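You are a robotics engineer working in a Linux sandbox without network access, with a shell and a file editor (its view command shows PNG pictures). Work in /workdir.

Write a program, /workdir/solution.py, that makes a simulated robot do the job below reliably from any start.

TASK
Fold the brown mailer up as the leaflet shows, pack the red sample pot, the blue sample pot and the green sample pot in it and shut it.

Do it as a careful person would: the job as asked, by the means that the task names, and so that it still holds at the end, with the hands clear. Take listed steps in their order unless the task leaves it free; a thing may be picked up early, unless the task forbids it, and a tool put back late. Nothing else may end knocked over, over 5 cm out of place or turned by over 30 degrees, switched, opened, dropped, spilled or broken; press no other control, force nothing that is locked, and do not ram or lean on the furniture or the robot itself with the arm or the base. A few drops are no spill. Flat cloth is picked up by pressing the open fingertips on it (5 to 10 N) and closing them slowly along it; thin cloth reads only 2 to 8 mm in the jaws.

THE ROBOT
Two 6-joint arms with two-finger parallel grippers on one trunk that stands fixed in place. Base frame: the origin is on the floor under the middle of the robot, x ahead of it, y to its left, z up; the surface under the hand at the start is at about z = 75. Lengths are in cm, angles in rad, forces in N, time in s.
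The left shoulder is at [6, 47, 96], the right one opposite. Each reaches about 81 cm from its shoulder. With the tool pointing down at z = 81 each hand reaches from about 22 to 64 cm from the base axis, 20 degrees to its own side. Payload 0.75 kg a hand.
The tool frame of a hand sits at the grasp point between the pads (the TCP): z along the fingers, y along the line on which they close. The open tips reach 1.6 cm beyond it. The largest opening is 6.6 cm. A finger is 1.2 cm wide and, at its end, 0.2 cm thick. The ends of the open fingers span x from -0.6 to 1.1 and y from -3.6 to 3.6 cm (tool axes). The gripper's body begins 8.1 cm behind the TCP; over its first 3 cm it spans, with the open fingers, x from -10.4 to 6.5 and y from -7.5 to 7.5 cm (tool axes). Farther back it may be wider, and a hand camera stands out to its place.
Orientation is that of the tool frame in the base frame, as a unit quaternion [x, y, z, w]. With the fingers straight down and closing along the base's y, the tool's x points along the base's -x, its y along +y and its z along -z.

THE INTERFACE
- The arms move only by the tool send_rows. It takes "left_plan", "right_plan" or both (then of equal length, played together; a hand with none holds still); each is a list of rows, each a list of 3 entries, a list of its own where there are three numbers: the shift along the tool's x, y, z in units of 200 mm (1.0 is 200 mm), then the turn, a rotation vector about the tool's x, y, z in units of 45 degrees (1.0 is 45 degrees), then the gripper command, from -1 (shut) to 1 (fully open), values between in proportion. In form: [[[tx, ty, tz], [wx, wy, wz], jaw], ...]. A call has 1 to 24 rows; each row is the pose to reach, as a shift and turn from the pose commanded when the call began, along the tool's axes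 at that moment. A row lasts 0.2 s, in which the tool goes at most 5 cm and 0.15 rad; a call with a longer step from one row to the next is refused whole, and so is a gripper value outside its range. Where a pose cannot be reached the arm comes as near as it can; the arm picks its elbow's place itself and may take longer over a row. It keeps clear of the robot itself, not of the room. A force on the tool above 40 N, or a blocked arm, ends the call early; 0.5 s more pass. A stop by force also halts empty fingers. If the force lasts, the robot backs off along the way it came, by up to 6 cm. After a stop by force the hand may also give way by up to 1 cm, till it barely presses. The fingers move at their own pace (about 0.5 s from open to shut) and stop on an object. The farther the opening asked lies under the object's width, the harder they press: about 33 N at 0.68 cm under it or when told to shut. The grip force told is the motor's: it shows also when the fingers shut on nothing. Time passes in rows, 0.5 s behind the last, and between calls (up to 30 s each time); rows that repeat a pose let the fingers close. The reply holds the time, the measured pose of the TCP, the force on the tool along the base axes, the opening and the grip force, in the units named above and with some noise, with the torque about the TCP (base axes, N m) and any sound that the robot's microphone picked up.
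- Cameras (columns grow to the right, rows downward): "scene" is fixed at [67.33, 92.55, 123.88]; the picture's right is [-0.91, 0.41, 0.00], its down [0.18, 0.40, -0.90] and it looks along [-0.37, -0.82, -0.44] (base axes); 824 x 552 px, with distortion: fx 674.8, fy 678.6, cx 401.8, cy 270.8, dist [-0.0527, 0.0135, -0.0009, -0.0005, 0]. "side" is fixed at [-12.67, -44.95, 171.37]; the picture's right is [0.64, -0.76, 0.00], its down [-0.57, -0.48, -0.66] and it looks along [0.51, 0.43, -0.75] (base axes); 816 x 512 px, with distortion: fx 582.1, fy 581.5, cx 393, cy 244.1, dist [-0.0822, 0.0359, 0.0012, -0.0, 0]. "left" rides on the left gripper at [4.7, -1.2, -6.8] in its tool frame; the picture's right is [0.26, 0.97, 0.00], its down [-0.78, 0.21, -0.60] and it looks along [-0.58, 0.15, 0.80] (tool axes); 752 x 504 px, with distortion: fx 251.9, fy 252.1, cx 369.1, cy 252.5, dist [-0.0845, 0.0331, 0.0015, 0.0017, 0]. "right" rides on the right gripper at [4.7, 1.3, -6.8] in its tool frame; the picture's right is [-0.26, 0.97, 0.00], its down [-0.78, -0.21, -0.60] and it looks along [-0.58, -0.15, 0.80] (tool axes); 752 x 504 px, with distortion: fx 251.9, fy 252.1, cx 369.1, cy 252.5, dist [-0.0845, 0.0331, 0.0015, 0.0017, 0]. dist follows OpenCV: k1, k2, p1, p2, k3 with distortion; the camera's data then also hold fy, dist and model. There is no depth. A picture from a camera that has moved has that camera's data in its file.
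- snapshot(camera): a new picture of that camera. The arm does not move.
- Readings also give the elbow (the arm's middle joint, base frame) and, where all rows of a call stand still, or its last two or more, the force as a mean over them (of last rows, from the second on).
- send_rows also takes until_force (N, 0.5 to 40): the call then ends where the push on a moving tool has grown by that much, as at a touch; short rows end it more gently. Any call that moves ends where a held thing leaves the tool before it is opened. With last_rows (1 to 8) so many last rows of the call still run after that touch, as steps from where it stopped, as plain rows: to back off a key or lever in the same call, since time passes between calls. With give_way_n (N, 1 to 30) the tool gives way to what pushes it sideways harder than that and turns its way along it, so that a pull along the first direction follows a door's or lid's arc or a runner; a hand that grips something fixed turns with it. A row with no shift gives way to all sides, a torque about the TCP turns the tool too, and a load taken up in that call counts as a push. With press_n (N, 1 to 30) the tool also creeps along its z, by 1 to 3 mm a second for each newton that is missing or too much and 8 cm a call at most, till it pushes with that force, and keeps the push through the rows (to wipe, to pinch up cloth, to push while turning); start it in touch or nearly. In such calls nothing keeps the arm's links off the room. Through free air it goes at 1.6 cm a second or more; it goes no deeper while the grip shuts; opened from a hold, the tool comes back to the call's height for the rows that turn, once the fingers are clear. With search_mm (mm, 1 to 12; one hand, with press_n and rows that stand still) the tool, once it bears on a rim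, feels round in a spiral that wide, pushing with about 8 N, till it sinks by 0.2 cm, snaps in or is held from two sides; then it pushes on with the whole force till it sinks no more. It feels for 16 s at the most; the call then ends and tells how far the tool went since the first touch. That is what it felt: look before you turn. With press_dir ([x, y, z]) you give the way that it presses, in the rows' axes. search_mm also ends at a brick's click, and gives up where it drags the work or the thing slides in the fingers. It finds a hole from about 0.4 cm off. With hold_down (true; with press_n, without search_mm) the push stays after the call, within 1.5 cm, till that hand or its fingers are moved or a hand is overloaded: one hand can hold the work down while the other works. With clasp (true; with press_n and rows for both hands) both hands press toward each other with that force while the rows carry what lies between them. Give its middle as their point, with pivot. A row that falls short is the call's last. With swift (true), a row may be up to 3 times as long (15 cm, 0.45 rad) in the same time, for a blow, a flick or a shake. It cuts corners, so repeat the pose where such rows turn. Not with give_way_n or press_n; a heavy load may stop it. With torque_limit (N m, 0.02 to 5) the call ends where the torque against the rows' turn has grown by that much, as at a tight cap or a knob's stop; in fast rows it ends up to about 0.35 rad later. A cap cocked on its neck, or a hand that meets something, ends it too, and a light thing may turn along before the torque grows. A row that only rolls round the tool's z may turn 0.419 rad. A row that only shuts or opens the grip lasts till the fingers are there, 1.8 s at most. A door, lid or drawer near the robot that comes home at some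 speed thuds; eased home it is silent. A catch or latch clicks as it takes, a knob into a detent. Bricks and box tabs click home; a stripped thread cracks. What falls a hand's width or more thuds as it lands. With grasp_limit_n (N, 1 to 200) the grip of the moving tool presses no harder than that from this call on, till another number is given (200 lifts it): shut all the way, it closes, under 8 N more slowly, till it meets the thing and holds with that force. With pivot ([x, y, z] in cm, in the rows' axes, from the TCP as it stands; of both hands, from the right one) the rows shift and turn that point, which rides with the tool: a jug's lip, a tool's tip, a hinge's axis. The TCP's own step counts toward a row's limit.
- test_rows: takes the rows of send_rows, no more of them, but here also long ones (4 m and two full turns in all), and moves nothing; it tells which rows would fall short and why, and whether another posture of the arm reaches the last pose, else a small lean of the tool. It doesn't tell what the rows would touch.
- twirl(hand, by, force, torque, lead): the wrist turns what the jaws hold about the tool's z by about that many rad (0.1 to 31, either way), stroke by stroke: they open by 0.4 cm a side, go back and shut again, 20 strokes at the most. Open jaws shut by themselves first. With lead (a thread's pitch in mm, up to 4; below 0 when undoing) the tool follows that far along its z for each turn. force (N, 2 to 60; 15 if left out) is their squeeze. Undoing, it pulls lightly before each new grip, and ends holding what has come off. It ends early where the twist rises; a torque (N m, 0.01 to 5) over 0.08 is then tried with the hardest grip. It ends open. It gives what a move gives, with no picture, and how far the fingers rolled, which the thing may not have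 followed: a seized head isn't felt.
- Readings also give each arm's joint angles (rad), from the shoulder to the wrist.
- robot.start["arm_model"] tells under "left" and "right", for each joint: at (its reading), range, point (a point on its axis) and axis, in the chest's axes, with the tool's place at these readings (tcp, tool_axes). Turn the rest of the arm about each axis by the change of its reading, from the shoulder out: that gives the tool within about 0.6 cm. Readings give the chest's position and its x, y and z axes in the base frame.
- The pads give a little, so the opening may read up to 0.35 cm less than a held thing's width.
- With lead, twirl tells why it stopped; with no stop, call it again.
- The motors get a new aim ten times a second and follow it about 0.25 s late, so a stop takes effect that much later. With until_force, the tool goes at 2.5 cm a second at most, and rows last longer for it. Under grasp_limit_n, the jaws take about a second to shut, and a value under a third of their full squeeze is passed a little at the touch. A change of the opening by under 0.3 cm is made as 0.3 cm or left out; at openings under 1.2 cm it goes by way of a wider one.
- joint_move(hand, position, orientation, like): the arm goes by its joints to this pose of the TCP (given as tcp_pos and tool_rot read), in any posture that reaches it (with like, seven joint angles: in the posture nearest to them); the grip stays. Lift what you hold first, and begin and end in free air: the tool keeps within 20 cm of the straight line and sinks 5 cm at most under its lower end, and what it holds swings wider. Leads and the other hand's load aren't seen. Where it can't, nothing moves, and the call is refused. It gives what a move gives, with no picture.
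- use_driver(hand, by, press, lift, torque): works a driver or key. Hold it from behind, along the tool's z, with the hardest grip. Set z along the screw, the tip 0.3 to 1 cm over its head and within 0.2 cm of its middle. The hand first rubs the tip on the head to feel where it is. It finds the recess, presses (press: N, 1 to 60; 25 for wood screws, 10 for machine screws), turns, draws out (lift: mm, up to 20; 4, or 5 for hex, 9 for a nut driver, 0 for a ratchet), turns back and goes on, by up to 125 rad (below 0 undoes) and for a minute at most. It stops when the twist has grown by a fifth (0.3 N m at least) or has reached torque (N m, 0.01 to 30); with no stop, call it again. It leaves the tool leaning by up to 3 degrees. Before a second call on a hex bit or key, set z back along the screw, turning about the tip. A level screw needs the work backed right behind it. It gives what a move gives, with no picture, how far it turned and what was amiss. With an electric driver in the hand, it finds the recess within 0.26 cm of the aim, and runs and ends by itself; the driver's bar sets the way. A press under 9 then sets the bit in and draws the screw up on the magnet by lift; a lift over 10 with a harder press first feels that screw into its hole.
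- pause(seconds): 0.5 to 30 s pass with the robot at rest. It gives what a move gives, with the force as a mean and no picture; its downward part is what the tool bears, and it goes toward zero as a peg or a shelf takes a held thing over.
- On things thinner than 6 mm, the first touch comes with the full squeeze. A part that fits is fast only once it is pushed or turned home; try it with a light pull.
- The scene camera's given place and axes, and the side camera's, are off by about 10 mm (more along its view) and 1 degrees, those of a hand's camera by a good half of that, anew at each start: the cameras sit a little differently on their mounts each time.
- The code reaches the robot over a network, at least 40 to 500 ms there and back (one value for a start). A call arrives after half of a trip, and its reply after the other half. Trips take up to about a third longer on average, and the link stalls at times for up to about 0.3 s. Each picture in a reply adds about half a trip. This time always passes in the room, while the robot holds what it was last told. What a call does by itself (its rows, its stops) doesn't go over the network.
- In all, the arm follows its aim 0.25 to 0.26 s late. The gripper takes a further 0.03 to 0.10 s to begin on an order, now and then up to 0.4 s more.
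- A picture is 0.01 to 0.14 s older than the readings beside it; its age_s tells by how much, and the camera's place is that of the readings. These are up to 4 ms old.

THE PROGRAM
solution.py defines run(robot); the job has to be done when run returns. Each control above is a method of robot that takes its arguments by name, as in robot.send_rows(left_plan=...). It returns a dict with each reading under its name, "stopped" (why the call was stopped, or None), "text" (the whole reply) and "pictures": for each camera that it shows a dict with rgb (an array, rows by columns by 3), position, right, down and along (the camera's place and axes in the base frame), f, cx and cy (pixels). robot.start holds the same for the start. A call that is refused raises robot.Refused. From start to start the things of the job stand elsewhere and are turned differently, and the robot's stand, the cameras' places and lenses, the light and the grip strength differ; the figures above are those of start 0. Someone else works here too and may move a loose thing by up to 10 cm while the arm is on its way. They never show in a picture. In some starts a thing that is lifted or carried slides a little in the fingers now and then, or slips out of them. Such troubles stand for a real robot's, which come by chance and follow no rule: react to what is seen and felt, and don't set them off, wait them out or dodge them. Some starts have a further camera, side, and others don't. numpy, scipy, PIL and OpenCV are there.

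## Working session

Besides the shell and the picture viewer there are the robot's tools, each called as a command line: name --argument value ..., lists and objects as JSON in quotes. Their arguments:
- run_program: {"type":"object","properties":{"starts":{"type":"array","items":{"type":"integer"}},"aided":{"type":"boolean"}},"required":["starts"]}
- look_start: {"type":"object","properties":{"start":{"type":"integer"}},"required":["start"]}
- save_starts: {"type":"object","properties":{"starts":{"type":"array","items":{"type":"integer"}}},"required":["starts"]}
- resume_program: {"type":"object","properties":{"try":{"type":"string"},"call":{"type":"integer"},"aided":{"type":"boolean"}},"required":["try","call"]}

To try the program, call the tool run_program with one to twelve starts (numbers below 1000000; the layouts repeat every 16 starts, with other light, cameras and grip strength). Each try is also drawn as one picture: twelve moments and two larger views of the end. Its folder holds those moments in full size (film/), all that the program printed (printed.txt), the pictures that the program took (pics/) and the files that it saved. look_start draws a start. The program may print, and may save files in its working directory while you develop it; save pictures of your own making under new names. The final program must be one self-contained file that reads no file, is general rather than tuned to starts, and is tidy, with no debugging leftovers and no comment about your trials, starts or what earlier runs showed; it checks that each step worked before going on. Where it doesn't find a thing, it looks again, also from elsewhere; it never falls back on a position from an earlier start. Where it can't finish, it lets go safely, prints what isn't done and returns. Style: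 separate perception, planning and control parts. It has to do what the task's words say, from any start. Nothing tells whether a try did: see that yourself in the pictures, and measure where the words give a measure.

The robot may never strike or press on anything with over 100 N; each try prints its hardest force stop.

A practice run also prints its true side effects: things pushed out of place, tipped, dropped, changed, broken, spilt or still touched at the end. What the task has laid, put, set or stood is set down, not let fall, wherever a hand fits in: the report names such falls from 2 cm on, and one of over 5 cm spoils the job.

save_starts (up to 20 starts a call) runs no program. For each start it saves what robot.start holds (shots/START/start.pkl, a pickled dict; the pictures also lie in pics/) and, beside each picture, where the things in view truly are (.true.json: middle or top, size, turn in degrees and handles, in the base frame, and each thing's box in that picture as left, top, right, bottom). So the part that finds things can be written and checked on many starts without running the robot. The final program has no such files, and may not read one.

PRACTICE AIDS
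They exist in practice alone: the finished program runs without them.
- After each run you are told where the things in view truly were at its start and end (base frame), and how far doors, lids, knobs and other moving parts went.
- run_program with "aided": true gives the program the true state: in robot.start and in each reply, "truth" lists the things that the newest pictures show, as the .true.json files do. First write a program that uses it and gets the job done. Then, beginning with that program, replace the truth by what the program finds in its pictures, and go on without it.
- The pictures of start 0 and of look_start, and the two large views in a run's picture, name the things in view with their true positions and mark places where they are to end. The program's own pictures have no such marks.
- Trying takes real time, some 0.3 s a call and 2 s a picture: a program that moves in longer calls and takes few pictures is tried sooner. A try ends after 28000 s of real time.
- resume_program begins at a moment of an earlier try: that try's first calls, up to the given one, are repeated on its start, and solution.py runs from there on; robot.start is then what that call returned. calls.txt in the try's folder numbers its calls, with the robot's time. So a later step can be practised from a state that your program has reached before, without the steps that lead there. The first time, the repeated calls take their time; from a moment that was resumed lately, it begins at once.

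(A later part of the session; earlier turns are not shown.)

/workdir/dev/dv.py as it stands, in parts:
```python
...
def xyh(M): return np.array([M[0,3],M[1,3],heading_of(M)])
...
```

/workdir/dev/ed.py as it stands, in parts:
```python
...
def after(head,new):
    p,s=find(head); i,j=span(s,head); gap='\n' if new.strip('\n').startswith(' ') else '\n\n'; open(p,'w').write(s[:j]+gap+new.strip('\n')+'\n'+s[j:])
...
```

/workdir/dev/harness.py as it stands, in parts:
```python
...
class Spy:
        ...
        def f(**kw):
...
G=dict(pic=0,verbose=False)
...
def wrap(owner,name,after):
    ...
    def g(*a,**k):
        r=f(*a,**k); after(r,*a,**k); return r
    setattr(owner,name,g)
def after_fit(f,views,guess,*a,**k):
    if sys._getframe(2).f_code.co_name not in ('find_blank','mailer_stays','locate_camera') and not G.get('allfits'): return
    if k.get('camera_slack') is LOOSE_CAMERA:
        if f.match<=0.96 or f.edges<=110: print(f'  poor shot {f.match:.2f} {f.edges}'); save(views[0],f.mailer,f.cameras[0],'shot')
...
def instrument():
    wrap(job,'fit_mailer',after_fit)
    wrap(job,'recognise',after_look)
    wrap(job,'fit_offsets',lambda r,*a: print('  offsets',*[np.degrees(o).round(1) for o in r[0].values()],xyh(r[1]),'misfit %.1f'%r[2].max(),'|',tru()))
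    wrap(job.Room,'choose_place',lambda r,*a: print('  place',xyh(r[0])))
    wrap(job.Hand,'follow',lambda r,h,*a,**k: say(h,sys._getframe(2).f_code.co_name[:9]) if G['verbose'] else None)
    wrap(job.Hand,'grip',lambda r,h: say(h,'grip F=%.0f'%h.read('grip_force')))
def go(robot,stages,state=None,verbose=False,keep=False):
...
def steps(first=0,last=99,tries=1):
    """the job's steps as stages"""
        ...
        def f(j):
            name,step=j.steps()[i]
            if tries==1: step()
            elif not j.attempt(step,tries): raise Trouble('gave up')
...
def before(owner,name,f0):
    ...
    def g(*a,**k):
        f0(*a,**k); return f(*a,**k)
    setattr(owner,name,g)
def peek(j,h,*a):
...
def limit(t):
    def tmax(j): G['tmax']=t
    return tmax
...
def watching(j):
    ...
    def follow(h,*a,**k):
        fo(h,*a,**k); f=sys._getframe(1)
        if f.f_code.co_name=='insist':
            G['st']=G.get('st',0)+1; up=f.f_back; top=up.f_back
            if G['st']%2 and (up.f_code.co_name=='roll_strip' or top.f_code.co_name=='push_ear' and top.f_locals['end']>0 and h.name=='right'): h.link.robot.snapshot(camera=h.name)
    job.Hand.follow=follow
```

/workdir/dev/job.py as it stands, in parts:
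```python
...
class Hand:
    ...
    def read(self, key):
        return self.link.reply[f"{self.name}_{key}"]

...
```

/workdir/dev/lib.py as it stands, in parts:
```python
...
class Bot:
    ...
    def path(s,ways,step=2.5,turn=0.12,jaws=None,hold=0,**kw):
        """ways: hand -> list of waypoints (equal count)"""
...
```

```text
truly, at the start (base frame, cm): brown mailer middle [40.5, 14.2, 75.1], turned -54.0 degrees; red sample pot middle [38.6, -16.9, 77.2], turned 146.0 degrees; brown mailer inside top [40.8, 14.5, 75.3], turned -54.0 degrees; blue sample pot middle [34.4, -23.1, 77.2], turned 146.0 degrees; green sample pot middle [30.2, -29.3, 77.2], turned 146.0 degrees; brown mailer front wall middle [33.2, 8.9, 75.1], turned to 0.0 degrees (shut 90.0, open 0.0); brown mailer right front ear middle [40.1, -0.4, 75.1], turned to -0.0 degrees (shut 90.0, open 0.0); brown mailer left front ear middle [26.4, 18.4, 75.1], turned to -0.0 degrees (shut 90.0, open 0.0); brown mailer right outer wall middle [47.8, 4.1, 75.1], turned to -0.0 degrees (shut 90.0, open 0.0); brown mailer right wall top middle [49.9, 1.3, 75.1], turned to 0.0 degrees (shut 90.0, open 0.0); brown mailer left outer wall middle [33.1, 24.3, 75.1], turned to -0.0 degrees (shut 90.0, open 0.0); spray bottle trigger middle [48.0, -50.8, 97.5], turned to -0.0 degrees (shut 0.0, open 20.0); brown mailer back wall middle [47.8, 19.6, 75.1], turned to -0.0 degrees (shut 90.0, open 0.0); sample board middle [34.4, -23.1, 75.2], turned 146.0 degrees; brown mailer right inner wall middle [51.9, -1.5, 75.1], turned to 0.0 degrees (shut 90.0, open 0.0); brown mailer left wall top middle [31.0, 27.1, 75.1], turned to 0.0 degrees (shut 90.0, open 0.0)
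truly, at the end (base frame, cm): brown mailer middle [40.5, 14.2, 75.1], turned -54.0 degrees; red sample pot middle [38.6, -16.9, 77.2], turned 146.0 degrees; brown mailer inside top [40.8, 14.5, 75.3], turned -54.0 degrees; blue sample pot middle [34.4, -23.1, 77.2], turned 146.0 degrees; green sample pot middle [30.2, -29.3, 77.2], turned 146.0 degrees; sample board middle [34.4, -23.1, 75.2], turned 146.0 degrees; brown mailer right front ear middle [40.1, -0.4, 75.1], turned to -0.0 degrees (shut 90.0, open 0.0); old toothbrush middle [48.0, -36.0, 75.8], turned -86.0 degrees; spray bottle trigger middle [48.0, -50.8, 97.5], turned to -0.0 degrees (shut 0.0, open 20.0); brown mailer front wall middle [33.2, 8.9, 75.1], turned to 0.0 degrees (shut 90.0, open 0.0); brown mailer left inner wall middle [29.0, 29.9, 75.1], turned to 0.0 degrees (shut 90.0, open 0.0); brown mailer right inner wall middle [51.9, -1.5, 75.1], turned to 0.0 degrees (shut 90.0, open 0.0); brown mailer right wall top middle [49.9, 1.3, 75.1], turned to 0.0 degrees (shut 90.0, open 0.0); brown mailer right outer wall middle [47.8, 4.1, 75.1], turned to -0.0 degrees (shut 90.0, open 0.0); brown mailer left wall top middle [31.0, 27.1, 75.1], turned to 0.0 degrees (shut 90.0, open 0.0); brown mailer left back ear middle [40.8, 28.9, 75.1], turned to 0.0 degrees (shut 90.0, open 0.0)
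truly, parts that move: brown mailer front wall turns from 90 (shut) to 0 (open) degrees: 0 at the start, 0 to 0 on the way, 0 at the end; brown mailer right front ear turns from 90 (shut) to 0 (open) degrees: -0 at the start, -0 to -0 on the way, -0 at the end; brown mailer left front ear turns from 90 (shut) to 0 (open) degrees: -0 at the start, -0 to -0 on the way, -0 at the end; brown mailer right outer wall turns from 90 (shut) to 0 (open) degrees: -0 at the start, -0 to -0 on the way, -0 at the end; brown mailer right wall top turns from 90 (shut) to 0 (open) degrees: 0 at the start, 0 to 0 on the way, 0 at the end; brown mailer left outer wall turns from 90 (shut) to 0 (open) degrees: -0 at the start, -0 to -0 on the way, -0 at the end; spray bottle trigger turns from 0 (shut) to 20 (open) degrees: -0 at the start, -0 to -0 on the way, -0 at the end; brown mailer back wall turns from 90 (shut) to 0 (open) degrees: -0 at the start, -0 to -0 on the way, -0 at the end

start 72: the program ran to its end; ended at 84 s after 63 calls; force stops 0; side effects: none; picture: runs/074_start72/film.png
truly, at the start (base frame, cm): brown mailer middle [41.7, 24.4, 75.1], turned -51.0 degrees; red sample pot middle [28.3, 0.1, 77.2], turned -95.0 degrees; brown mailer inside top [42.0, 24.7, 75.3], turned -51.0 degrees; blue sample pot middle [35.7, -0.6, 77.2], turned -95.0 degrees; green sample pot middle [43.2, -1.3, 77.2], turned -95.0 degrees; sample board middle [35.7, -0.6, 75.2], turned -95.0 degrees; brown mailer left back ear middle [41.2, 39.1, 75.1], turned to 0.0 degrees (shut 90.0, open 0.0); brown mailer right front ear middle [42.1, 9.8, 75.1], turned to -0.0 degrees (shut 90.0, open 0.0); brown mailer back wall middle [48.7, 30.1, 75.1], turned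 to -0.0 degrees (shut 90.0, open 0.0); brown mailer left lid wing middle [49.0, 44.0, 75.1], turned to 0.0 degrees (shut 90.0, open 0.0); brown mailer left outer wall middle [33.8, 34.1, 75.1], turned to -0.0 degrees (shut 90.0, open 0.0); brown mailer lid middle [55.6, 35.8, 75.1], turned to -0.0 degrees (shut 90.0, open 0.0); brown mailer left wall top middle [31.6, 36.8, 75.1], turned to 0.0 degrees (shut 90.0, open 0.0); brown mailer left inner wall middle [29.4, 39.5, 75.1], turned to 0.0 degrees (shut 90.0, open 0.0); brown mailer front wall middle [34.7, 18.7, 75.1], turned to 0.0 degrees (shut 90.0, open 0.0); brown mailer right wall top middle [51.8, 12.0, 75.1], turned to 0.0 degrees (shut 90.0, open 0.0)
truly, at the end (base frame, cm): brown mailer middle [41.7, 24.4, 75.1], turned -51.0 degrees; red sample pot middle [28.3, 0.1, 77.2], turned -95.0 degrees; brown mailer inside top [42.0, 24.7, 75.3], turned -51.0 degrees; blue sample pot middle [35.7, -0.6, 77.2], turned -95.0 degrees; green sample pot middle [43.2, -1.3, 77.2], turned -95.0 degrees; spray bottle trigger middle [48.0, -35.8, 97.5], turned to -0.0 degrees (shut 0.0, open 20.0); old toothbrush middle [48.0, -21.0, 75.8], turned -86.0 degrees; spray bottle middle [51.5, -37.0, 88.5], turned -20.0 degrees; sample board middle [35.7, -0.6, 75.2], turned -95.0 degrees; brown mailer left inner wall middle [29.4, 39.5, 75.1], turned to 0.0 degrees (shut 90.0, open 0.0); brown mailer left wall top middle [31.6, 36.8, 75.1], turned to 0.0 degrees (shut 90.0, open 0.0); brown mailer left outer wall middle [33.8, 34.1, 75.1], turned to -0.0 degrees (shut 90.0, open 0.0); brown mailer left back ear middle [41.2, 39.1, 75.1], turned to 0.0 degrees (shut 90.0, open 0.0); brown mailer left front ear middle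 [27.4, 27.8, 75.1], turned to -0.0 degrees (shut 90.0, open 0.0); brown mailer left lid wing middle [49.0, 44.0, 75.1], turned to 0.0 degrees (shut 90.0, open 0.0); brown mailer right front ear middle [42.1, 9.8, 75.1], turned to -0.0 degrees (shut 90.0, open 0.0)
truly, parts that move: brown mailer left back ear turns from 90 (shut) to 0 (open) degrees: 0 at the start, 0 to 0 on the way, 0 at the end; brown mailer right front ear turns from 90 (shut) to 0 (open) degrees: -0 at the start, -0 to -0 on the way, -0 at the end; brown mailer back wall turns from 90 (shut) to 0 (open) degrees: -0 at the start, -0 to -0 on the way, -0 at the end; brown mailer left lid wing turns from 90 (shut) to 0 (open) degrees: 0 at the start, 0 to 0 on the way, 0 at the end; brown mailer left outer wall turns from 90 (shut) to 0 (open) degrees: -0 at the start, -0 to -0 on the way, -0 at the end; brown mailer lid turns from 90 (shut) to 0 (open) degrees: -0 at the start, -0 to -0 on the way, -0 at the end; brown mailer left wall top turns from 90 (shut) to 0 (open) degrees: 0 at the start, 0 to 0 on the way, 0 at the end; brown mailer left inner wall turns from 90 (shut) to 0 (open) degrees: 0 at the start, 0 to 0 on the way, 0 at the end

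start 74: the program ran to its end; ended at 98 s after 61 calls; force stops 0; side effects: none; picture: runs/074_start74/film.png
truly, at the start (base frame, cm): brown mailer middle [26.6, 32.2, 75.1], turned -101.0 degrees; red sample pot middle [33.6, -3.0, 77.2], turned 175.0 degrees; brown mailer inside top [27.0, 32.1, 75.3], turned -101.0 degrees; blue sample pot middle [33.0, -10.4, 77.2], turned 175.0 degrees; green sample pot middle [32.4, -17.9, 77.2], turned 175.0 degrees; brown mailer left back ear middle [37.6, 41.8, 75.1], turned to 0.0 degrees (shut 90.0, open 0.0); brown mailer left outer wall middle [29.0, 44.4, 75.1], turned to -0.0 degrees (shut 90.0, open 0.0); brown mailer left lid wing middle [46.3, 39.0, 75.1], turned to 0.0 degrees (shut 90.0, open 0.0); brown mailer left wall top middle [29.7, 47.9, 75.1], turned to 0.0 degrees (shut 90.0, open 0.0); brown mailer back wall middle [35.5, 30.4, 75.1], turned to -0.0 degrees (shut 90.0, open 0.0); brown mailer left inner wall middle [30.4, 51.2, 75.1], turned to 0.0 degrees (shut 90.0, open 0.0); brown mailer lid middle [44.2, 28.7, 75.1], turned to -0.0 degrees (shut 90.0, open 0.0); sample board middle [33.0, -10.4, 75.2], turned 175.0 degrees; brown mailer left front ear middle [20.1, 45.3, 75.1], turned to -0.0 degrees (shut 90.0, open 0.0); brown mailer front wall middle [17.7, 33.9, 75.1], turned to 0.0 degrees (shut 90.0, open 0.0); brown mailer tuck flap middle [52.5, 27.0, 75.1], turned to -0.0 degrees (shut 90.0, open 0.0)
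truly, at the end (base frame, cm): brown mailer middle [26.6, 32.2, 75.1], turned -101.0 degrees; red sample pot middle [33.6, -3.0, 77.2], turned 175.0 degrees; brown mailer inside top [27.0, 32.1, 75.3], turned -101.0 degrees; blue sample pot middle [33.0, -10.4, 77.2], turned 175.0 degrees; green sample pot middle [32.4, -17.9, 77.2], turned 175.0 degrees; spray bottle trigger middle [43.0, -40.8, 97.5], turned to -0.0 degrees (shut 0.0, open 20.0); sample board middle [33.0, -10.4, 75.2], turned 175.0 degrees; old toothbrush middle [43.0, -26.0, 75.8], turned -86.0 degrees; brown mailer left outer wall middle [29.0, 44.4, 75.1], turned to -0.0 degrees (shut 90.0, open 0.0); brown mailer left wall top middle [29.7, 47.9, 75.1], turned to 0.0 degrees (shut 90.0, open 0.0); spray bottle middle [46.5, -42.0, 88.5], turned -20.0 degrees; brown mailer left inner wall middle [30.4, 51.2, 75.1], turned to 0.0 degrees (shut 90.0, open 0.0); brown mailer left back ear middle [37.6, 41.8, 75.1], turned to 0.0 degrees (shut 90.0, open 0.0); brown mailer left front ear middle [20.1, 45.3, 75.1], turned to -0.0 degrees (shut 90.0, open 0.0); brown mailer back wall middle [35.5, 30.4, 75.1], turned to -0.0 degrees (shut 90.0, open 0.0); brown mailer front wall middle [17.7, 33.9, 75.1], turned to 0.0 degrees (shut 90.0, open 0.0)
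truly, parts that move: brown mailer left back ear turns from 90 (shut) to 0 (open) degrees: 0 at the start, 0 to 0 on the way, 0 at the end; brown mailer left outer wall turns from 90 (shut) to 0 (open) degrees: -0 at the start, -0 to -0 on the way, -0 at the end; brown mailer left lid wing turns from 90 (shut) to 0 (open) degrees: 0 at the start, 0 to 0 on the way, 0 at the end; brown mailer left wall top turns from 90 (shut) to 0 (open) degrees: 0 at the start, 0 to 0 on the way, 0 at the end; brown mailer back wall turns from 90 (shut) to 0 (open) degrees: -0 at the start, -0 to -0 on the way, -0 at the end; brown mailer left inner wall turns from 90 (shut) to 0 (open) degrees: 0 at the start, 0 to 0 on the way, 0 at the end; brown mailer lid turns from 90 (shut) to 0 (open) degrees: -0 at the start, -0 to -0 on the way, -0 at the end; brown mailer left front ear turns from 90 (shut) to 0 (open) degrees: -0 at the start, -0 to -0 on the way, -0 at the end

start 75: the program ran to its end; ended at 85 s after 64 calls; force stops 0; side effects: none; picture: runs/074_start75/film.png
truly, at the start (base frame, cm): brown mailer middle [36.1, 9.7, 75.1], turned -80.0 degrees; red sample pot middle [37.0, -18.7, 77.2], turned -85.0 degrees; brown mailer inside top [36.5, 9.7, 75.3], turned -80.0 degrees; blue sample pot middle [44.4, -18.1, 77.2], turned -85.0 degrees; green sample pot middle [51.9, -17.4, 77.2], turned -85.0 degrees; sample board middle [44.4, -18.1, 75.2], turned -85.0 degrees; brown mailer front wall middle [27.2, 8.1, 75.1], turned to 0.0 degrees (shut 90.0, open 0.0); brown mailer left outer wall middle [34.0, 22.0, 75.1], turned to -0.0 degrees (shut 90.0, open 0.0); brown mailer back wall middle [45.1, 11.2, 75.1], turned to -0.0 degrees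 (shut 90.0, open 0.0); old toothbrush middle [48.0, -36.0, 75.8], turned -86.0 degrees; brown mailer left front ear middle [25.4, 19.6, 75.1], turned to -0.0 degrees (shut 90.0, open 0.0); brown mailer right inner wall middle [39.4, -9.4, 75.1], turned to 0.0 degrees (shut 90.0, open 0.0); brown mailer left wall top middle [33.4, 25.4, 75.1], turned to 0.0 degrees (shut 90.0, open 0.0); brown mailer left back ear middle [42.9, 22.7, 75.1], turned to 0.0 degrees (shut 90.0, open 0.0); brown mailer right outer wall middle [38.3, -2.6, 75.1], turned to -0.0 degrees (shut 90.0, open 0.0); spray bottle trigger middle [48.1, -50.7, 97.5], turned to -0.0 degrees (shut 0.0, open 20.0)
truly, at the end (base frame, cm): brown mailer middle [36.1, 9.7, 75.1], turned -80.0 degrees; red sample pot middle [37.0, -18.7, 77.2], turned -85.0 degrees; brown mailer inside top [36.5, 9.7, 75.3], turned -80.0 degrees; blue sample pot middle [44.4, -18.1, 77.2], turned -85.0 degrees; green sample pot middle [51.9, -17.4, 77.2], turned -85.0 degrees; brown mailer right inner wall middle [39.4, -9.4, 75.1], turned to 0.0 degrees (shut 90.0, open 0.0); brown mailer right front ear middle [29.3, -3.3, 75.1], turned to -0.0 degrees (shut 90.0, open 0.0); sample board middle [44.4, -18.1, 75.2], turned -85.0 degrees; brown mailer right wall top middle [38.9, -6.1, 75.1], turned to 0.0 degrees (shut 90.0, open 0.0); brown mailer right outer wall middle [38.3, -2.6, 75.1], turned to -0.0 degrees (shut 90.0, open 0.0); old toothbrush middle [48.0, -36.0, 75.8], turned -86.0 degrees; spray bottle trigger middle [48.1, -50.7, 97.5], turned to -0.0 degrees (shut 0.0, open 20.0); brown mailer right back ear middle [46.9, -0.2, 75.1], turned to 0.0 degrees (shut 90.0, open 0.0); brown mailer front wall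 middle [27.2, 8.1, 75.1], turned to 0.0 degrees (shut 90.0, open 0.0); brown mailer left inner wall middle [32.8, 28.8, 75.1], turned to 0.0 degrees (shut 90.0, open 0.0); brown mailer left wall top middle [33.4, 25.4, 75.1], turned to 0.0 degrees (shut 90.0, open 0.0)
truly, parts that move: brown mailer front wall turns from 90 (shut) to 0 (open) degrees: 0 at the start, 0 to 0 on the way, 0 at the end; brown mailer left outer wall turns from 90 (shut) to 0 (open) degrees: -0 at the start, -0 to -0 on the way, -0 at the end; brown mailer back wall turns from 90 (shut) to 0 (open) degrees: -0 at the start, -0 to -0 on the way, -0 at the end; brown mailer left front ear turns from 90 (shut) to 0 (open) degrees: -0 at the start, -0 to -0 on the way, -0 at the end; brown mailer right inner wall turns from 90 (shut) to 0 (open) degrees: 0 at the start, 0 to 0 on the way, 0 at the end; brown mailer left wall top turns from 90 (shut) to 0 (open) degrees: 0 at the start, 0 to 0 on the way, 0 at the end; brown mailer left back ear turns from 90 (shut) to 0 (open) degrees: 0 at the start, 0 to 0 on the way, 0 at the end; brown mailer right outer wall turns from 90 (shut) to 0 (open) degrees: -0 at the start, -0 to -0 on the way, -0 at the end

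start 77: the program ran to its end; ended at 116 s after 69 calls; force stops 0; side effects: none; picture: runs/074_start77/film.png
truly, at the start (base frame, cm): brown mailer middle [28.3, 8.8, 75.1], turned -58.0 degrees; red sample pot middle [28.0, -35.4, 77.2], turned 16.0 degrees; brown mailer inside top [28.6, 9.0, 75.3], turned -58.0 degrees; blue sample pot middle [25.9, -28.2, 77.2], turned 16.0 degrees; green sample pot middle [23.8, -21.0, 77.2], turned 16.0 degrees; brown mailer right outer wall middle [35.0, -1.8, 75.1], turned to -0.0 degrees (shut 90.0, open 0.0); brown mailer right wall top middle [36.8, -4.7, 75.1], turned to 0.0 degrees (shut 90.0, open 0.0); brown mailer right back ear middle [42.0, 3.8, 75.1], turned to 0.0 degrees (shut 90.0, open 0.0); brown mailer right inner wall middle [38.7, -7.6, 75.1], turned to 0.0 degrees (shut 90.0, open 0.0); brown mailer right front ear middle [27.0, -5.8, 75.1], turned to -0.0 degrees (shut 90.0, open 0.0); brown mailer back wall middle [35.9, 13.7, 75.1], turned to -0.0 degrees (shut 90.0, open 0.0); sample board middle [25.9, -28.2, 75.2], turned 16.0 degrees; brown mailer front wall middle [20.7, 4.0, 75.1], turned to 0.0 degrees (shut 90.0, open 0.0); brown mailer right lid wing middle [49.1, 9.5, 75.1], turned to 0.0 degrees (shut 90.0, open 0.0); spray bottle trigger middle [43.0, -55.8, 97.5], turned to -0.0 degrees (shut 0.0, open 20.0); old toothbrush middle [43.0, -41.0, 75.8], turned -86.0 degrees
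truly, at the end (base frame, cm): brown mailer middle [28.3, 8.8, 75.1], turned -58.0 degrees; red sample pot middle [28.0, -35.4, 77.2], turned 16.0 degrees; brown mailer inside top [28.6, 9.0, 75.3], turned -58.0 degrees; blue sample pot middle [25.9, -28.2, 77.2], turned 16.0 degrees; green sample pot middle [23.8, -21.0, 77.2], turned 16.0 degrees; sample board middle [25.9, -28.2, 75.2], turned 16.0 degrees; brown mailer right front ear middle [27.0, -5.8, 75.1], turned to -0.0 degrees (shut 90.0, open 0.0); brown mailer right inner wall middle [38.7, -7.6, 75.1], turned to 0.0 degrees (shut 90.0, open 0.0); brown mailer right wall top middle [36.8, -4.7, 75.1], turned to 0.0 degrees (shut 90.0, open 0.0); brown mailer right outer wall middle [35.0, -1.8, 75.1], turned to -0.0 degrees (shut 90.0, open 0.0); old toothbrush middle [43.0, -41.0, 75.8], turned -86.0 degrees; brown mailer front wall middle [20.7, 4.0, 75.1], turned to 0.0 degrees (shut 90.0, open 0.0); spray bottle trigger middle [43.0, -55.8, 97.5], turned to -0.0 degrees (shut 0.0, open 20.0); brown mailer right back ear middle [42.0, 3.8, 75.1], turned to 0.0 degrees (shut 90.0, open 0.0); brown mailer left inner wall middle [17.9, 25.2, 75.1], turned to 0.0 degrees (shut 90.0, open 0.0); brown mailer left lid wing middle [37.9, 27.3, 75.1], turned to 0.0 degrees (shut 90.0, open 0.0)
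truly, parts that move: brown mailer right outer wall turns from 90 (shut) to 0 (open) degrees: -0 at the start, -0 to -0 on the way, -0 at the end; brown mailer right wall top turns from 90 (shut) to 0 (open) degrees: 0 at the start, 0 to 0 on the way, 0 at the end; brown mailer right back ear turns from 90 (shut) to 0 (open) degrees: 0 at the start, 0 to 0 on the way, 0 at the end; brown mailer right inner wall turns from 90 (shut) to 0 (open) degrees: 0 at the start, 0 to 0 on the way, 0 at the end; brown mailer right front ear turns from 90 (shut) to 0 (open) degrees: -0 at the start, -0 to -0 on the way, -0 at the end; brown mailer back wall turns from 90 (shut) to 0 (open) degrees: -0 at the start, -0 to -0 on the way, -0 at the end; brown mailer front wall turns from 90 (shut) to 0 (open) degrees: 0 at the start, 0 to 0 on the way, 0 at the end; brown mailer right lid wing turns from 90 (shut) to 0 (open) degrees: 0 at the start, 0 to 0 on the way, 0 at the end

start 78: the program ran to its end; ended at 93 s after 61 calls; force stops 0; side effects: none; picture: runs/074_start78/film.png
truly, at the start (base frame, cm): brown mailer middle [30.0, 16.7, 75.1], turned -85.0 degrees; red sample pot middle [39.6, -12.5, 77.2], turned -95.0 degrees; brown mailer inside top [30.4, 16.7, 75.3], turned -85.0 degrees; blue sample pot middle [47.1, -13.1, 77.2], turned -95.0 degrees; green sample pot middle [54.6, -13.7, 77.2], turned -95.0 degrees; brown mailer back wall middle [39.0, 17.4, 75.1], turned to -0.0 degrees (shut 90.0, open 0.0); sample board middle [47.1, -13.1, 75.2], turned -95.0 degrees; brown mailer right back ear middle [39.9, 5.9, 75.1], turned to 0.0 degrees (shut 90.0, open 0.0); brown mailer lid middle [47.9, 18.2, 75.1], turned to -0.0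 degrees (shut 90.0, open 0.0); brown mailer right lid wing middle [48.9, 7.7, 75.1], turned to 0.0 degrees (shut 90.0, open 0.0); brown mailer right outer wall middle [31.1, 4.2, 75.1], turned to -0.0 degrees (shut 90.0, open 0.0); brown mailer left back ear middle [37.9, 29.0, 75.1], turned to 0.0 degrees (shut 90.0, open 0.0); brown mailer right inner wall middle [31.7, -2.7, 75.1], turned to 0.0 degrees (shut 90.0, open 0.0); brown mailer left lid wing middle [47.0, 28.7, 75.1], turned to 0.0 degrees (shut 90.0, open 0.0); brown mailer right wall top middle [31.4, 0.7, 75.1], turned to 0.0 degrees (shut 90.0, open 0.0); old toothbrush middle [48.0, -31.0, 75.8], turned -86.0 degrees
truly, at the end (base frame, cm): brown mailer middle [30.0, 16.7, 75.1], turned -85.0 degrees; red sample pot middle [39.6, -12.5, 77.2], turned -95.0 degrees; brown mailer inside top [30.4, 16.7, 75.3], turned -85.0 degrees; blue sample pot middle [47.1, -13.1, 77.2], turned -95.0 degrees; green sample pot middle [54.6, -13.7, 77.2], turned -95.0 degrees; brown mailer right inner wall middle [31.7, -2.7, 75.1], turned to 0.0 degrees (shut 90.0, open 0.0); spray bottle trigger middle [48.0, -45.8, 97.5], turned to -0.0 degrees (shut 0.0, open 20.0); sample board middle [47.1, -13.1, 75.2], turned -95.0 degrees; brown mailer right wall top middle [31.4, 0.7, 75.1], turned to 0.0 degrees (shut 90.0, open 0.0); brown mailer left inner wall middle [28.3, 36.0, 75.1], turned to 0.0 degrees (shut 90.0, open 0.0); old toothbrush middle [48.0, -31.0, 75.8], turned -86.0 degrees; brown mailer left wall top middle [28.6, 32.6, 75.1], turned to 0.0 degrees (shut 90.0, open 0.0); brown mailer right outer wall middle [31.1, 4.2, 75.1], turned to -0.0 degrees (shut 90.0, open 0.0); brown mailer right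 front ear middle [22.1, 4.3, 75.1], turned to -0.0 degrees (shut 90.0, open 0.0); brown mailer left outer wall middle [28.9, 29.1, 75.1], turned to -0.0 degrees (shut 90.0, open 0.0); brown mailer left back ear middle [37.9, 29.0, 75.1], turned to 0.0 degrees (shut 90.0, open 0.0)
truly, parts that move: brown mailer back wall turns from 90 (shut) to 0 (open) degrees: -0 at the start, -0 to -0 on the way, -0 at the end; brown mailer right back ear turns from 90 (shut) to 0 (open) degrees: 0 at the start, 0 to 0 on the way, 0 at the end; brown mailer lid turns from 90 (shut) to 0 (open) degrees: -0 at the start, -0 to -0 on the way, -0 at the end; brown mailer right lid wing turns from 90 (shut) to 0 (open) degrees: 0 at the start, 0 to 0 on the way, 0 at the end; brown mailer right outer wall turns from 90 (shut) to 0 (open) degrees: -0 at the start, -0 to -0 on the way, -0 at the end; brown mailer left back ear turns from 90 (shut) to 0 (open) degrees: 0 at the start, 0 to 0 on the way, 0 at the end; brown mailer right inner wall turns from 90 (shut) to 0 (open) degrees: 0 at the start, 0 to 0 on the way, 0 at the end; brown mailer left lid wing turns from 90 (shut) to 0 (open) degrees: 0 at the start, 0 to 0 on the way, 0 at the end
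```

```bash
cd /workdir; tail -3 runs/074_start64/log.txt | cut -c1-300; grep -h FAILED runs/074_*/log.txt | cut -c60-260
```

```text
== step1 done: call 60 t=106 cpu=2
FAILED <function steps.<locals>.stage.<locals>.f at 0x7f2cf097a480> TypeError("instrument.<locals>.<lambda>() got an unexpected keyword argument 'staying'") ['attempt:1796', 'raise_wall:2072', 'slide:2016', 'g:43']
   TRUE [29.0, 29.5, 75.1] -30.0 tilt0 
097a480> TypeError("instrument.<locals>.<lambda>() got an unexpected keyword argument 'staying'") ['attempt:1796', 'raise_wall:2072', 'slide:2016', 'g:43']
b48e480> TypeError("instrument.<locals>.<lambda>() got an unexpected keyword argument 'staying'") ['attempt:1796', 'raise_wall:2072', 'slide:2016', 'g:43']
0092480> TypeError("instrument.<locals>.<lambda>() got an unexpected keyword argument 'staying'") ['attempt:1796', 'raise_wall:2072', 'slide:2016', 'g:43']
f36e480> TypeError("instrument.<locals>.<lambda>() got an unexpected keyword argument 'staying'") ['attempt:1796', 'raise_wall:2072', 'slide:2016', 'g:43']
02ca480> TypeError("instrument.<locals>.<lambda>() got an unexpected keyword argument 'staying'") ['attempt:1796', 'raise_wall:2072', 'slide:2016', 'g:43']
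832a480> TypeError("instrument.<locals>.<lambda>() got an unexpected keyword argument 'staying'") ['attempt:1796', 'raise_wall:2072', 'slide:2016', 'g:43']
b65e480> TypeError("instrument.<locals>.<lambda>() got an unexpected keyword argument 'staying'") ['attempt:1796', 'raise_wall:2072', 'slide:2016', 'g:43']
0f2a480> TypeError("instrument.<locals>.<lambda>() got an unexpected keyword argument 'staying'") ['attempt:1796', 'raise_wall:2072', 'slide:2016', 'g:43']
85cede0> TypeError("instrument.<locals>.<lambda>() got an unexpected keyword argument 'staying'") ['attempt:1796', 'raise_wall:2072', 'slide:2016', 'g:43']
7a6a480> TypeError("instrument.<locals>.<lambda>() got an unexpected keyword argument 'staying'") ['attempt:1796', 'raise_wall:2072', 'slide:2016', 'g:43']
fe1e480> TypeError("instrument.<locals>.<lambda>() got an unexpected keyword argument 'staying'") ['attempt:1796', 'raise_wall:2072', 'slide:2016', 'g:43']
7bca480> TypeError("instrument.<locals>.<lambda>() got an unexpected keyword argument 'staying'") ['attempt:1796', 'raise_wall:2072', 'slide:2016', 'g:43']
```

```bash
cd /workdir; python3 - <<'E'
p='dev/harness.py'; s=open(p).read()
s=s.replace('''        r=f(*a,**k); after(r,*a,**k); return r
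''','''        r=f(*a,**k)
        try: after(r,*a,**k)
        except Exception as e: print('  HOOK',name,repr(e)[:150])
        return r
''')
s=s.replace('''        f0(*a,**k); return f(*a,**k)
''','''        try: f0(*a,**k)
        except TimeoutError: raise
        except Exception as e: print('  HOOK',name,repr(e)[:150])
        return f(*a,**k)
''')
s=s.replace("lambda r,*a: print('  place',xyh(r[0]))","lambda r,*a,**k: print('  place',xyh(r[0]))")
s=s.replace('''        if f.f_code.co_name=='insist':
            G['st']=G.get('st',0)+1; up=f.f_back; top=up.f_back
            if G['st']%2 and (up.f_code.co_name=='roll_strip' or top.f_code.co_name=='push_ear' and top.f_locals['end']>0 and h.name=='right'): h.link.robot.snapshot(camera=h.name)
''','''        try:
            if f.f_code.co_name=='insist':
                G['st']=G.get('st',0)+1; up=f.f_back; top=up.f_back
                if G['st']%2 and (up.f_code.co_name=='roll_strip' or top.f_code.co_name=='push_ear' and top.f_locals['end']>0 and h.name=='right'): h.link.robot.snapshot(camera=h.name)
        except Exception as e: print('  HOOK watching',repr(e)[:150])
''')
open(p,'w').write(s)
E
cat > solution.py <<'E'
import sys; sys.path.insert(0,'/workdir/dev')
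from harness import *
def run(robot):
    go(robot,[limit(1700),fixing,watching]+steps(0,14,3),keep=True)
E
python3 -c "import solution"
```

```text
(no output)
```

run_program --starts '[64,65,66,67,69,71,72,74,75,77]' --aided true

```text
start 64: the program ran to its end; ended at 1313 s after 624 calls; force stops 1, the hardest at 47 N; side effects: none; picture: runs/075_start64/film.png
truly, at the start (base frame, cm): brown mailer middle [29.0, 29.5, 75.1], turned -120.0 degrees; red sample pot middle [24.1, -0.9, 77.2], turned -91.0 degrees; brown mailer inside top [29.3, 29.3, 75.3], turned -120.0 degrees; blue sample pot middle [31.6, -1.0, 77.2], turned -91.0 degrees; green sample pot middle [39.1, -1.2, 77.2], turned -91.0 degrees; sample board middle [31.6, -1.0, 75.2], turned -91.0 degrees; brown mailer right lid wing middle [39.3, 11.4, 75.1], turned to 0.0 degrees (shut 90.0, open 0.0); brown mailer right back ear middle [30.9, 15.0, 75.1], turned to 0.0 degrees (shut 90.0, open 0.0); brown mailer right inner wall middle [19.3, 12.7, 75.1], turned to 0.0 degrees (shut 90.0, open 0.0); brown mailer right wall top middle [21.0, 15.7, 75.1], turned to 0.0 degrees (shut 90.0, open 0.0); brown mailer lid middle [44.5, 20.6, 75.1], turned to -0.0 degrees (shut 90.0, open 0.0); brown mailer right outer wall middle [22.7, 18.7, 75.1], turned to -0.0 degrees (shut 90.0, open 0.0); old toothbrush middle [43.0, -21.0, 75.8], turned -86.0 degrees; brown mailer tuck flap middle [51.9, 16.4, 75.1], turned to -0.0 degrees (shut 90.0, open 0.0); brown mailer back wall middle [36.8, 25.0, 75.1], turned to -0.0 degrees (shut 90.0, open 0.0); brown mailer left inner wall middle [38.6, 46.4, 75.1], turned to 0.0 degrees (shut 90.0, open 0.0)
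truly, at the end (base frame, cm): brown mailer middle [38.2, 12.8, 75.5], turned -87.0 degrees; red sample pot middle [24.1, -0.9, 77.2], turned -92.0 degrees; brown mailer inside top [38.7, 12.8, 75.6], turned -87.0 degrees; blue sample pot middle [30.5, -4.3, 77.4], turned -30.0 degrees; green sample pot middle [39.1, -3.4, 77.2], turned -91.0 degrees; spray bottle trigger middle [43.0, -35.8, 97.5], turned to -0.0 degrees (shut 0.0, open 20.0); brown mailer left inner wall middle [37.4, 32.2, 75.5], turned to 0.9 degrees (shut 90.0, open 0.0); old toothbrush middle [43.0, -21.0, 75.8], turned -86.0 degrees; spray bottle middle [46.5, -37.0, 88.5], turned -20.0 degrees; brown mailer left front ear middle [32.0, 24.1, 78.7], turned to 4.4 degrees (shut 90.0, open 0.0); brown mailer right wall top middle [39.1, -1.3, 80.0], turned to 50.0 degrees (shut 90.0, open 0.0); brown mailer right inner wall middle [39.1, 1.3, 82.1], turned to 54.9 degrees (shut 90.0, open 0.0); brown mailer left lid wing middle [45.8, 23.7, 87.1], turned to -0.5 degrees (shut 90.0, open 0.0); brown mailer left wall top middle [37.5, 28.7, 75.4], turned to 0.8 degrees (shut 90.0, open 0.0); brown mailer right lid wing middle [46.7, 2.6, 87.2], turned to 1.1 degrees (shut 90.0, open 0.0); sample board middle [31.6, -1.1, 75.2], turned -92.0 degrees
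truly, parts that move: brown mailer right lid wing turns from 90 (shut) to 0 (open) degrees: 0 at the start, 0 to 1.5 on the way, 1.1 at the end; brown mailer right back ear turns from 90 (shut) to 0 (open) degrees: 0 at the start, -32.9 to 160.8 on the way, 85.5 at the end; brown mailer right inner wall turns from 90 (shut) to 0 (open) degrees: 0 at the start, -0.3 to 105 on the way, 54.9 at the end; brown mailer right wall top turns from 90 (shut) to 0 (open) degrees: 0 at the start, -0.7 to 98.4 on the way, 50 at the end; brown mailer lid turns from 90 (shut) to 0 (open) degrees: -0 at the start, -6.3 to 2.1 on the way, 0.1 at the end; brown mailer right outer wall turns from 90 (shut) to 0 (open) degrees: -0 at the start, -12 to 90.6 on the way, 41.2 at the end; brown mailer tuck flap turns from 90 (shut) to 0 (open) degrees: -0 at the start, -0 to -0 on the way, -0 at the end; brown mailer back wall turns from 90 (shut) to 0 (open) degrees: -0 at the start, -0.1 to 149.1 on the way, 82.4 at the end

start 65: the program ran to its end; ended at 1276 s after 685 calls; force stops 0; side effects: none; picture: runs/075_start65/film.png
truly, at the start (base frame, cm): brown mailer middle [33.2, 17.3, 75.1], turned -108.0 degrees; red sample pot middle [36.7, -25.7, 77.2], turned 13.0 degrees; brown mailer inside top [33.5, 17.2, 75.3], turned -108.0 degrees; blue sample pot middle [35.0, -18.4, 77.2], turned 13.0 degrees; green sample pot middle [33.2, -11.1, 77.2], turned 13.0 degrees; sample board middle [35.0, -18.4, 75.2], turned 13.0 degrees; brown mailer right outer wall middle [29.2, 5.4, 75.1], turned to -0.0 degrees (shut 90.0, open 0.0); brown mailer right back ear middle [38.0, 3.4, 75.1], turned to 0.0 degrees (shut 90.0, open 0.0); brown mailer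 back wall middle [41.8, 14.4, 75.1], turned to -0.0 degrees (shut 90.0, open 0.0); brown mailer right wall top middle [28.1, 2.1, 75.1], turned to 0.0 degrees (shut 90.0, open 0.0); brown mailer right front ear middle [21.0, 9.1, 75.1], turned to -0.0 degrees (shut 90.0, open 0.0); brown mailer right inner wall middle [27.1, -1.1, 75.1], turned to 0.0 degrees (shut 90.0, open 0.0); brown mailer front wall middle [24.6, 20.1, 75.1], turned to 0.0 degrees (shut 90.0, open 0.0); brown mailer right lid wing middle [46.9, 1.6, 75.1], turned to 0.0 degrees (shut 90.0, open 0.0); brown mailer lid middle [50.2, 11.6, 75.1], turned to -0.0 degrees (shut 90.0, open 0.0); brown mailer left back ear middle [45.3, 25.5, 75.1], turned to 0.0 degrees (shut 90.0, open 0.0)
truly, at the end (base frame, cm): brown mailer middle [36.0, 13.2, 75.1], turned -88.0 degrees; red sample pot middle [36.7, -25.7, 77.2], turned 13.0 degrees; brown mailer inside top [36.4, 13.3, 75.3], turned -88.0 degrees; blue sample pot middle [35.0, -18.4, 77.2], turned 13.0 degrees; green sample pot middle [33.2, -11.1, 77.2], turned 13.0 degrees; sample board middle [35.0, -18.4, 75.2], turned 13.0 degrees; brown mailer left wall top middle [35.5, 26.4, 80.4], turned to 57.6 degrees (shut 90.0, open 0.0); brown mailer left lid wing middle [41.5, 24.0, 87.3], turned to -1.1 degrees (shut 90.0, open 0.0); brown mailer left inner wall middle [35.6, 23.6, 82.1], turned to 43.4 degrees (shut 90.0, open 0.0); brown mailer right lid wing middle [42.2, 2.9, 87.3], turned to 0.9 degrees (shut 90.0, open 0.0); brown mailer left outer wall middle [35.5, 24.6, 77.6], turned to 50.7 degrees (shut 90.0, open 0.0); brown mailer right wall top middle [36.3, 4.2, 81.5], turned to 80.8 degrees (shut 90.0, open 0.0); spray bottle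 trigger middle [48.0, -45.8, 97.5], turned to -0.0 degrees (shut 0.0, open 20.0); brown mailer left front ear middle [32.4, 22.1, 78.2], turned to 89.4 degrees (shut 90.0, open 0.0); brown mailer right front ear middle [33.0, 4.1, 78.2], turned to 89.5 degrees (shut 90.0, open 0.0); brown mailer left back ear middle [38.9, 22.4, 78.2], turned to 89.1 degrees (shut 90.0, open 0.0)
truly, parts that move: brown mailer right outer wall turns from 90 (shut) to 0 (open) degrees: -0 at the start, -9.6 to 90.5 on the way, 89.6 at the end; brown mailer right back ear turns from 90 (shut) to 0 (open) degrees: 0 at the start, -34.4 to 158.9 on the way, 89.5 at the end; brown mailer back wall turns from 90 (shut) to 0 (open) degrees: -0 at the start, -0.1 to 96.8 on the way, 90.2 at the end; brown mailer right wall top turns from 90 (shut) to 0 (open) degrees: 0 at the start, -0.9 to 98.6 on the way, 80.8 at the end; brown mailer right front ear turns from 90 (shut) to 0 (open) degrees: -0 at the start, -32.2 to 160.2 on the way, 89.5 at the end; brown mailer right inner wall turns from 90 (shut) to 0 (open) degrees: 0 at the start, -0.2 to 108.2 on the way, 98.5 at the end; brown mailer front wall turns from 90 (shut) to 0 (open) degrees: 0 at the start, -0.1 to 149.2 on the way, 90.1 at the end; brown mailer right lid wing turns from 90 (shut) to 0 (open) degrees: 0 at the start, 0 to 1.5 on the way, 0.9 at the end

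start 66: the program ran to its end; ended at 1604 s after 973 calls; force stops 0; side effects: none; picture: runs/075_start66/film.png
truly, at the start (base frame, cm): brown mailer middle [34.0, 26.7, 75.1], turned -91.0 degrees; red sample pot middle [35.1, -16.3, 77.2], turned -5.0 degrees; brown mailer inside top [34.4, 26.7, 75.3], turned -91.0 degrees; blue sample pot middle [35.7, -8.8, 77.2], turned -5.0 degrees; green sample pot middle [36.3, -1.3, 77.2], turned -5.0 degrees; brown mailer back wall middle [43.1, 26.6, 75.1], turned to -0.0 degrees (shut 90.0, open 0.0); sample board middle [35.7, -8.8, 75.2], turned -5.0 degrees; brown mailer lid middle [52.0, 26.4, 75.1], turned to -0.0 degrees (shut 90.0, open 0.0); brown mailer left back ear middle [43.1, 38.2, 75.1], turned to 0.0 degrees (shut 90.0, open 0.0); brown mailer left lid wing middle [52.2, 37.0, 75.1], turned to 0.0 degrees (shut 90.0, open 0.0); brown mailer right back ear middle [42.8, 14.9, 75.1], turned to 0.0 degrees (shut 90.0, open 0.0); brown mailer right lid wing middle [51.9, 15.9, 75.1], turned to 0.0 degrees (shut 90.0, open 0.0); brown mailer left outer wall middle [34.2, 39.2, 75.1], turned to -0.0 degrees (shut 90.0, open 0.0); brown mailer tuck flap middle [60.5, 26.3, 75.1], turned to -0.0 degrees (shut 90.0, open 0.0); brown mailer right inner wall middle [33.8, 7.3, 75.1], turned to 0.0 degrees (shut 90.0, open 0.0); brown mailer right outer wall middle [33.8, 14.2, 75.1], turned to -0.0 degrees (shut 90.0, open 0.0)
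truly, at the end (base frame, cm): brown mailer middle [35.9, 21.2, 75.1], turned -90.0 degrees; red sample pot middle [38.6, 17.8, 77.0], turned 16.0 degrees; brown mailer inside top [36.3, 21.2, 75.3], turned -90.0 degrees; blue sample pot middle [38.5, 24.5, 77.0], turned 55.0 degrees; green sample pot middle [34.4, 21.2, 77.0], turned -3.0 degrees; brown mailer left wall top middle [35.9, 30.2, 81.5], turned to 81.7 degrees (shut 90.0, open 0.0); spray bottle trigger middle [48.0, -35.8, 97.5], turned to -0.0 degrees (shut 0.0, open 20.0); brown mailer left front ear middle [32.6, 30.2, 78.2], turned to 89.5 degrees (shut 90.0, open 0.0); brown mailer left outer wall middle [35.9, 30.5, 78.3], turned to 89.6 degrees (shut 90.0, open 0.0); brown mailer left inner wall middle [35.9, 29.8, 78.4], turned to 97.5 degrees (shut 90.0, open 0.0); brown mailer left lid wing middle [35.9, 28.9, 78.9], turned to 103.1 degrees (shut 90.0, open 0.0); brown mailer left back ear middle [39.1, 30.2, 78.1], turned to 89.5 degrees (shut 90.0, open 0.0); sample board middle [35.7, -8.8, 75.2], turned -5.0 degrees; brown mailer lid middle [36.0, 21.2, 81.2], turned to 91.1 degrees (shut 90.0, open 0.0); brown mailer front wall middle [30.0, 21.2, 78.3], turned to 89.2 degrees (shut 90.0, open 0.0); brown mailer tuck flap middle [30.3, 21.2, 78.2], turned to 88.5 degrees (shut 90.0, open 0.0)
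truly, parts that move: brown mailer back wall turns from 90 (shut) to 0 (open) degrees: -0 at the start, -0.1 to 149.3 on the way, 91.2 at the end; brown mailer lid turns from 90 (shut) to 0 (open) degrees: -0 at the start, -1.5 to 91.3 on the way, 91.1 at the end; brown mailer left back ear turns from 90 (shut) to 0 (open) degrees: 0 at the start, -31 to 161.4 on the way, 89.5 at the end; brown mailer left lid wing turns from 90 (shut) to 0 (open) degrees: 0 at the start, -13.6 to 172 on the way, 103.1 at the end; brown mailer right back ear turns from 90 (shut) to 0 (open) degrees: 0 at the start, -33.9 to 158.8 on the way, 89.5 at the end; brown mailer right lid wing turns from 90 (shut) to 0 (open) degrees: 0 at the start, 0 to 172 on the way, 103.1 at the end; brown mailer left outer wall turns from 90 (shut) to 0 (open) degrees: -0 at the start, -0 to 90.5 on the way, 89.6 at the end; brown mailer tuck flap turns from 90 (shut) to 0 (open) degrees: -0 at the start, -2.1 to 130.1 on the way, 88.5 at the end

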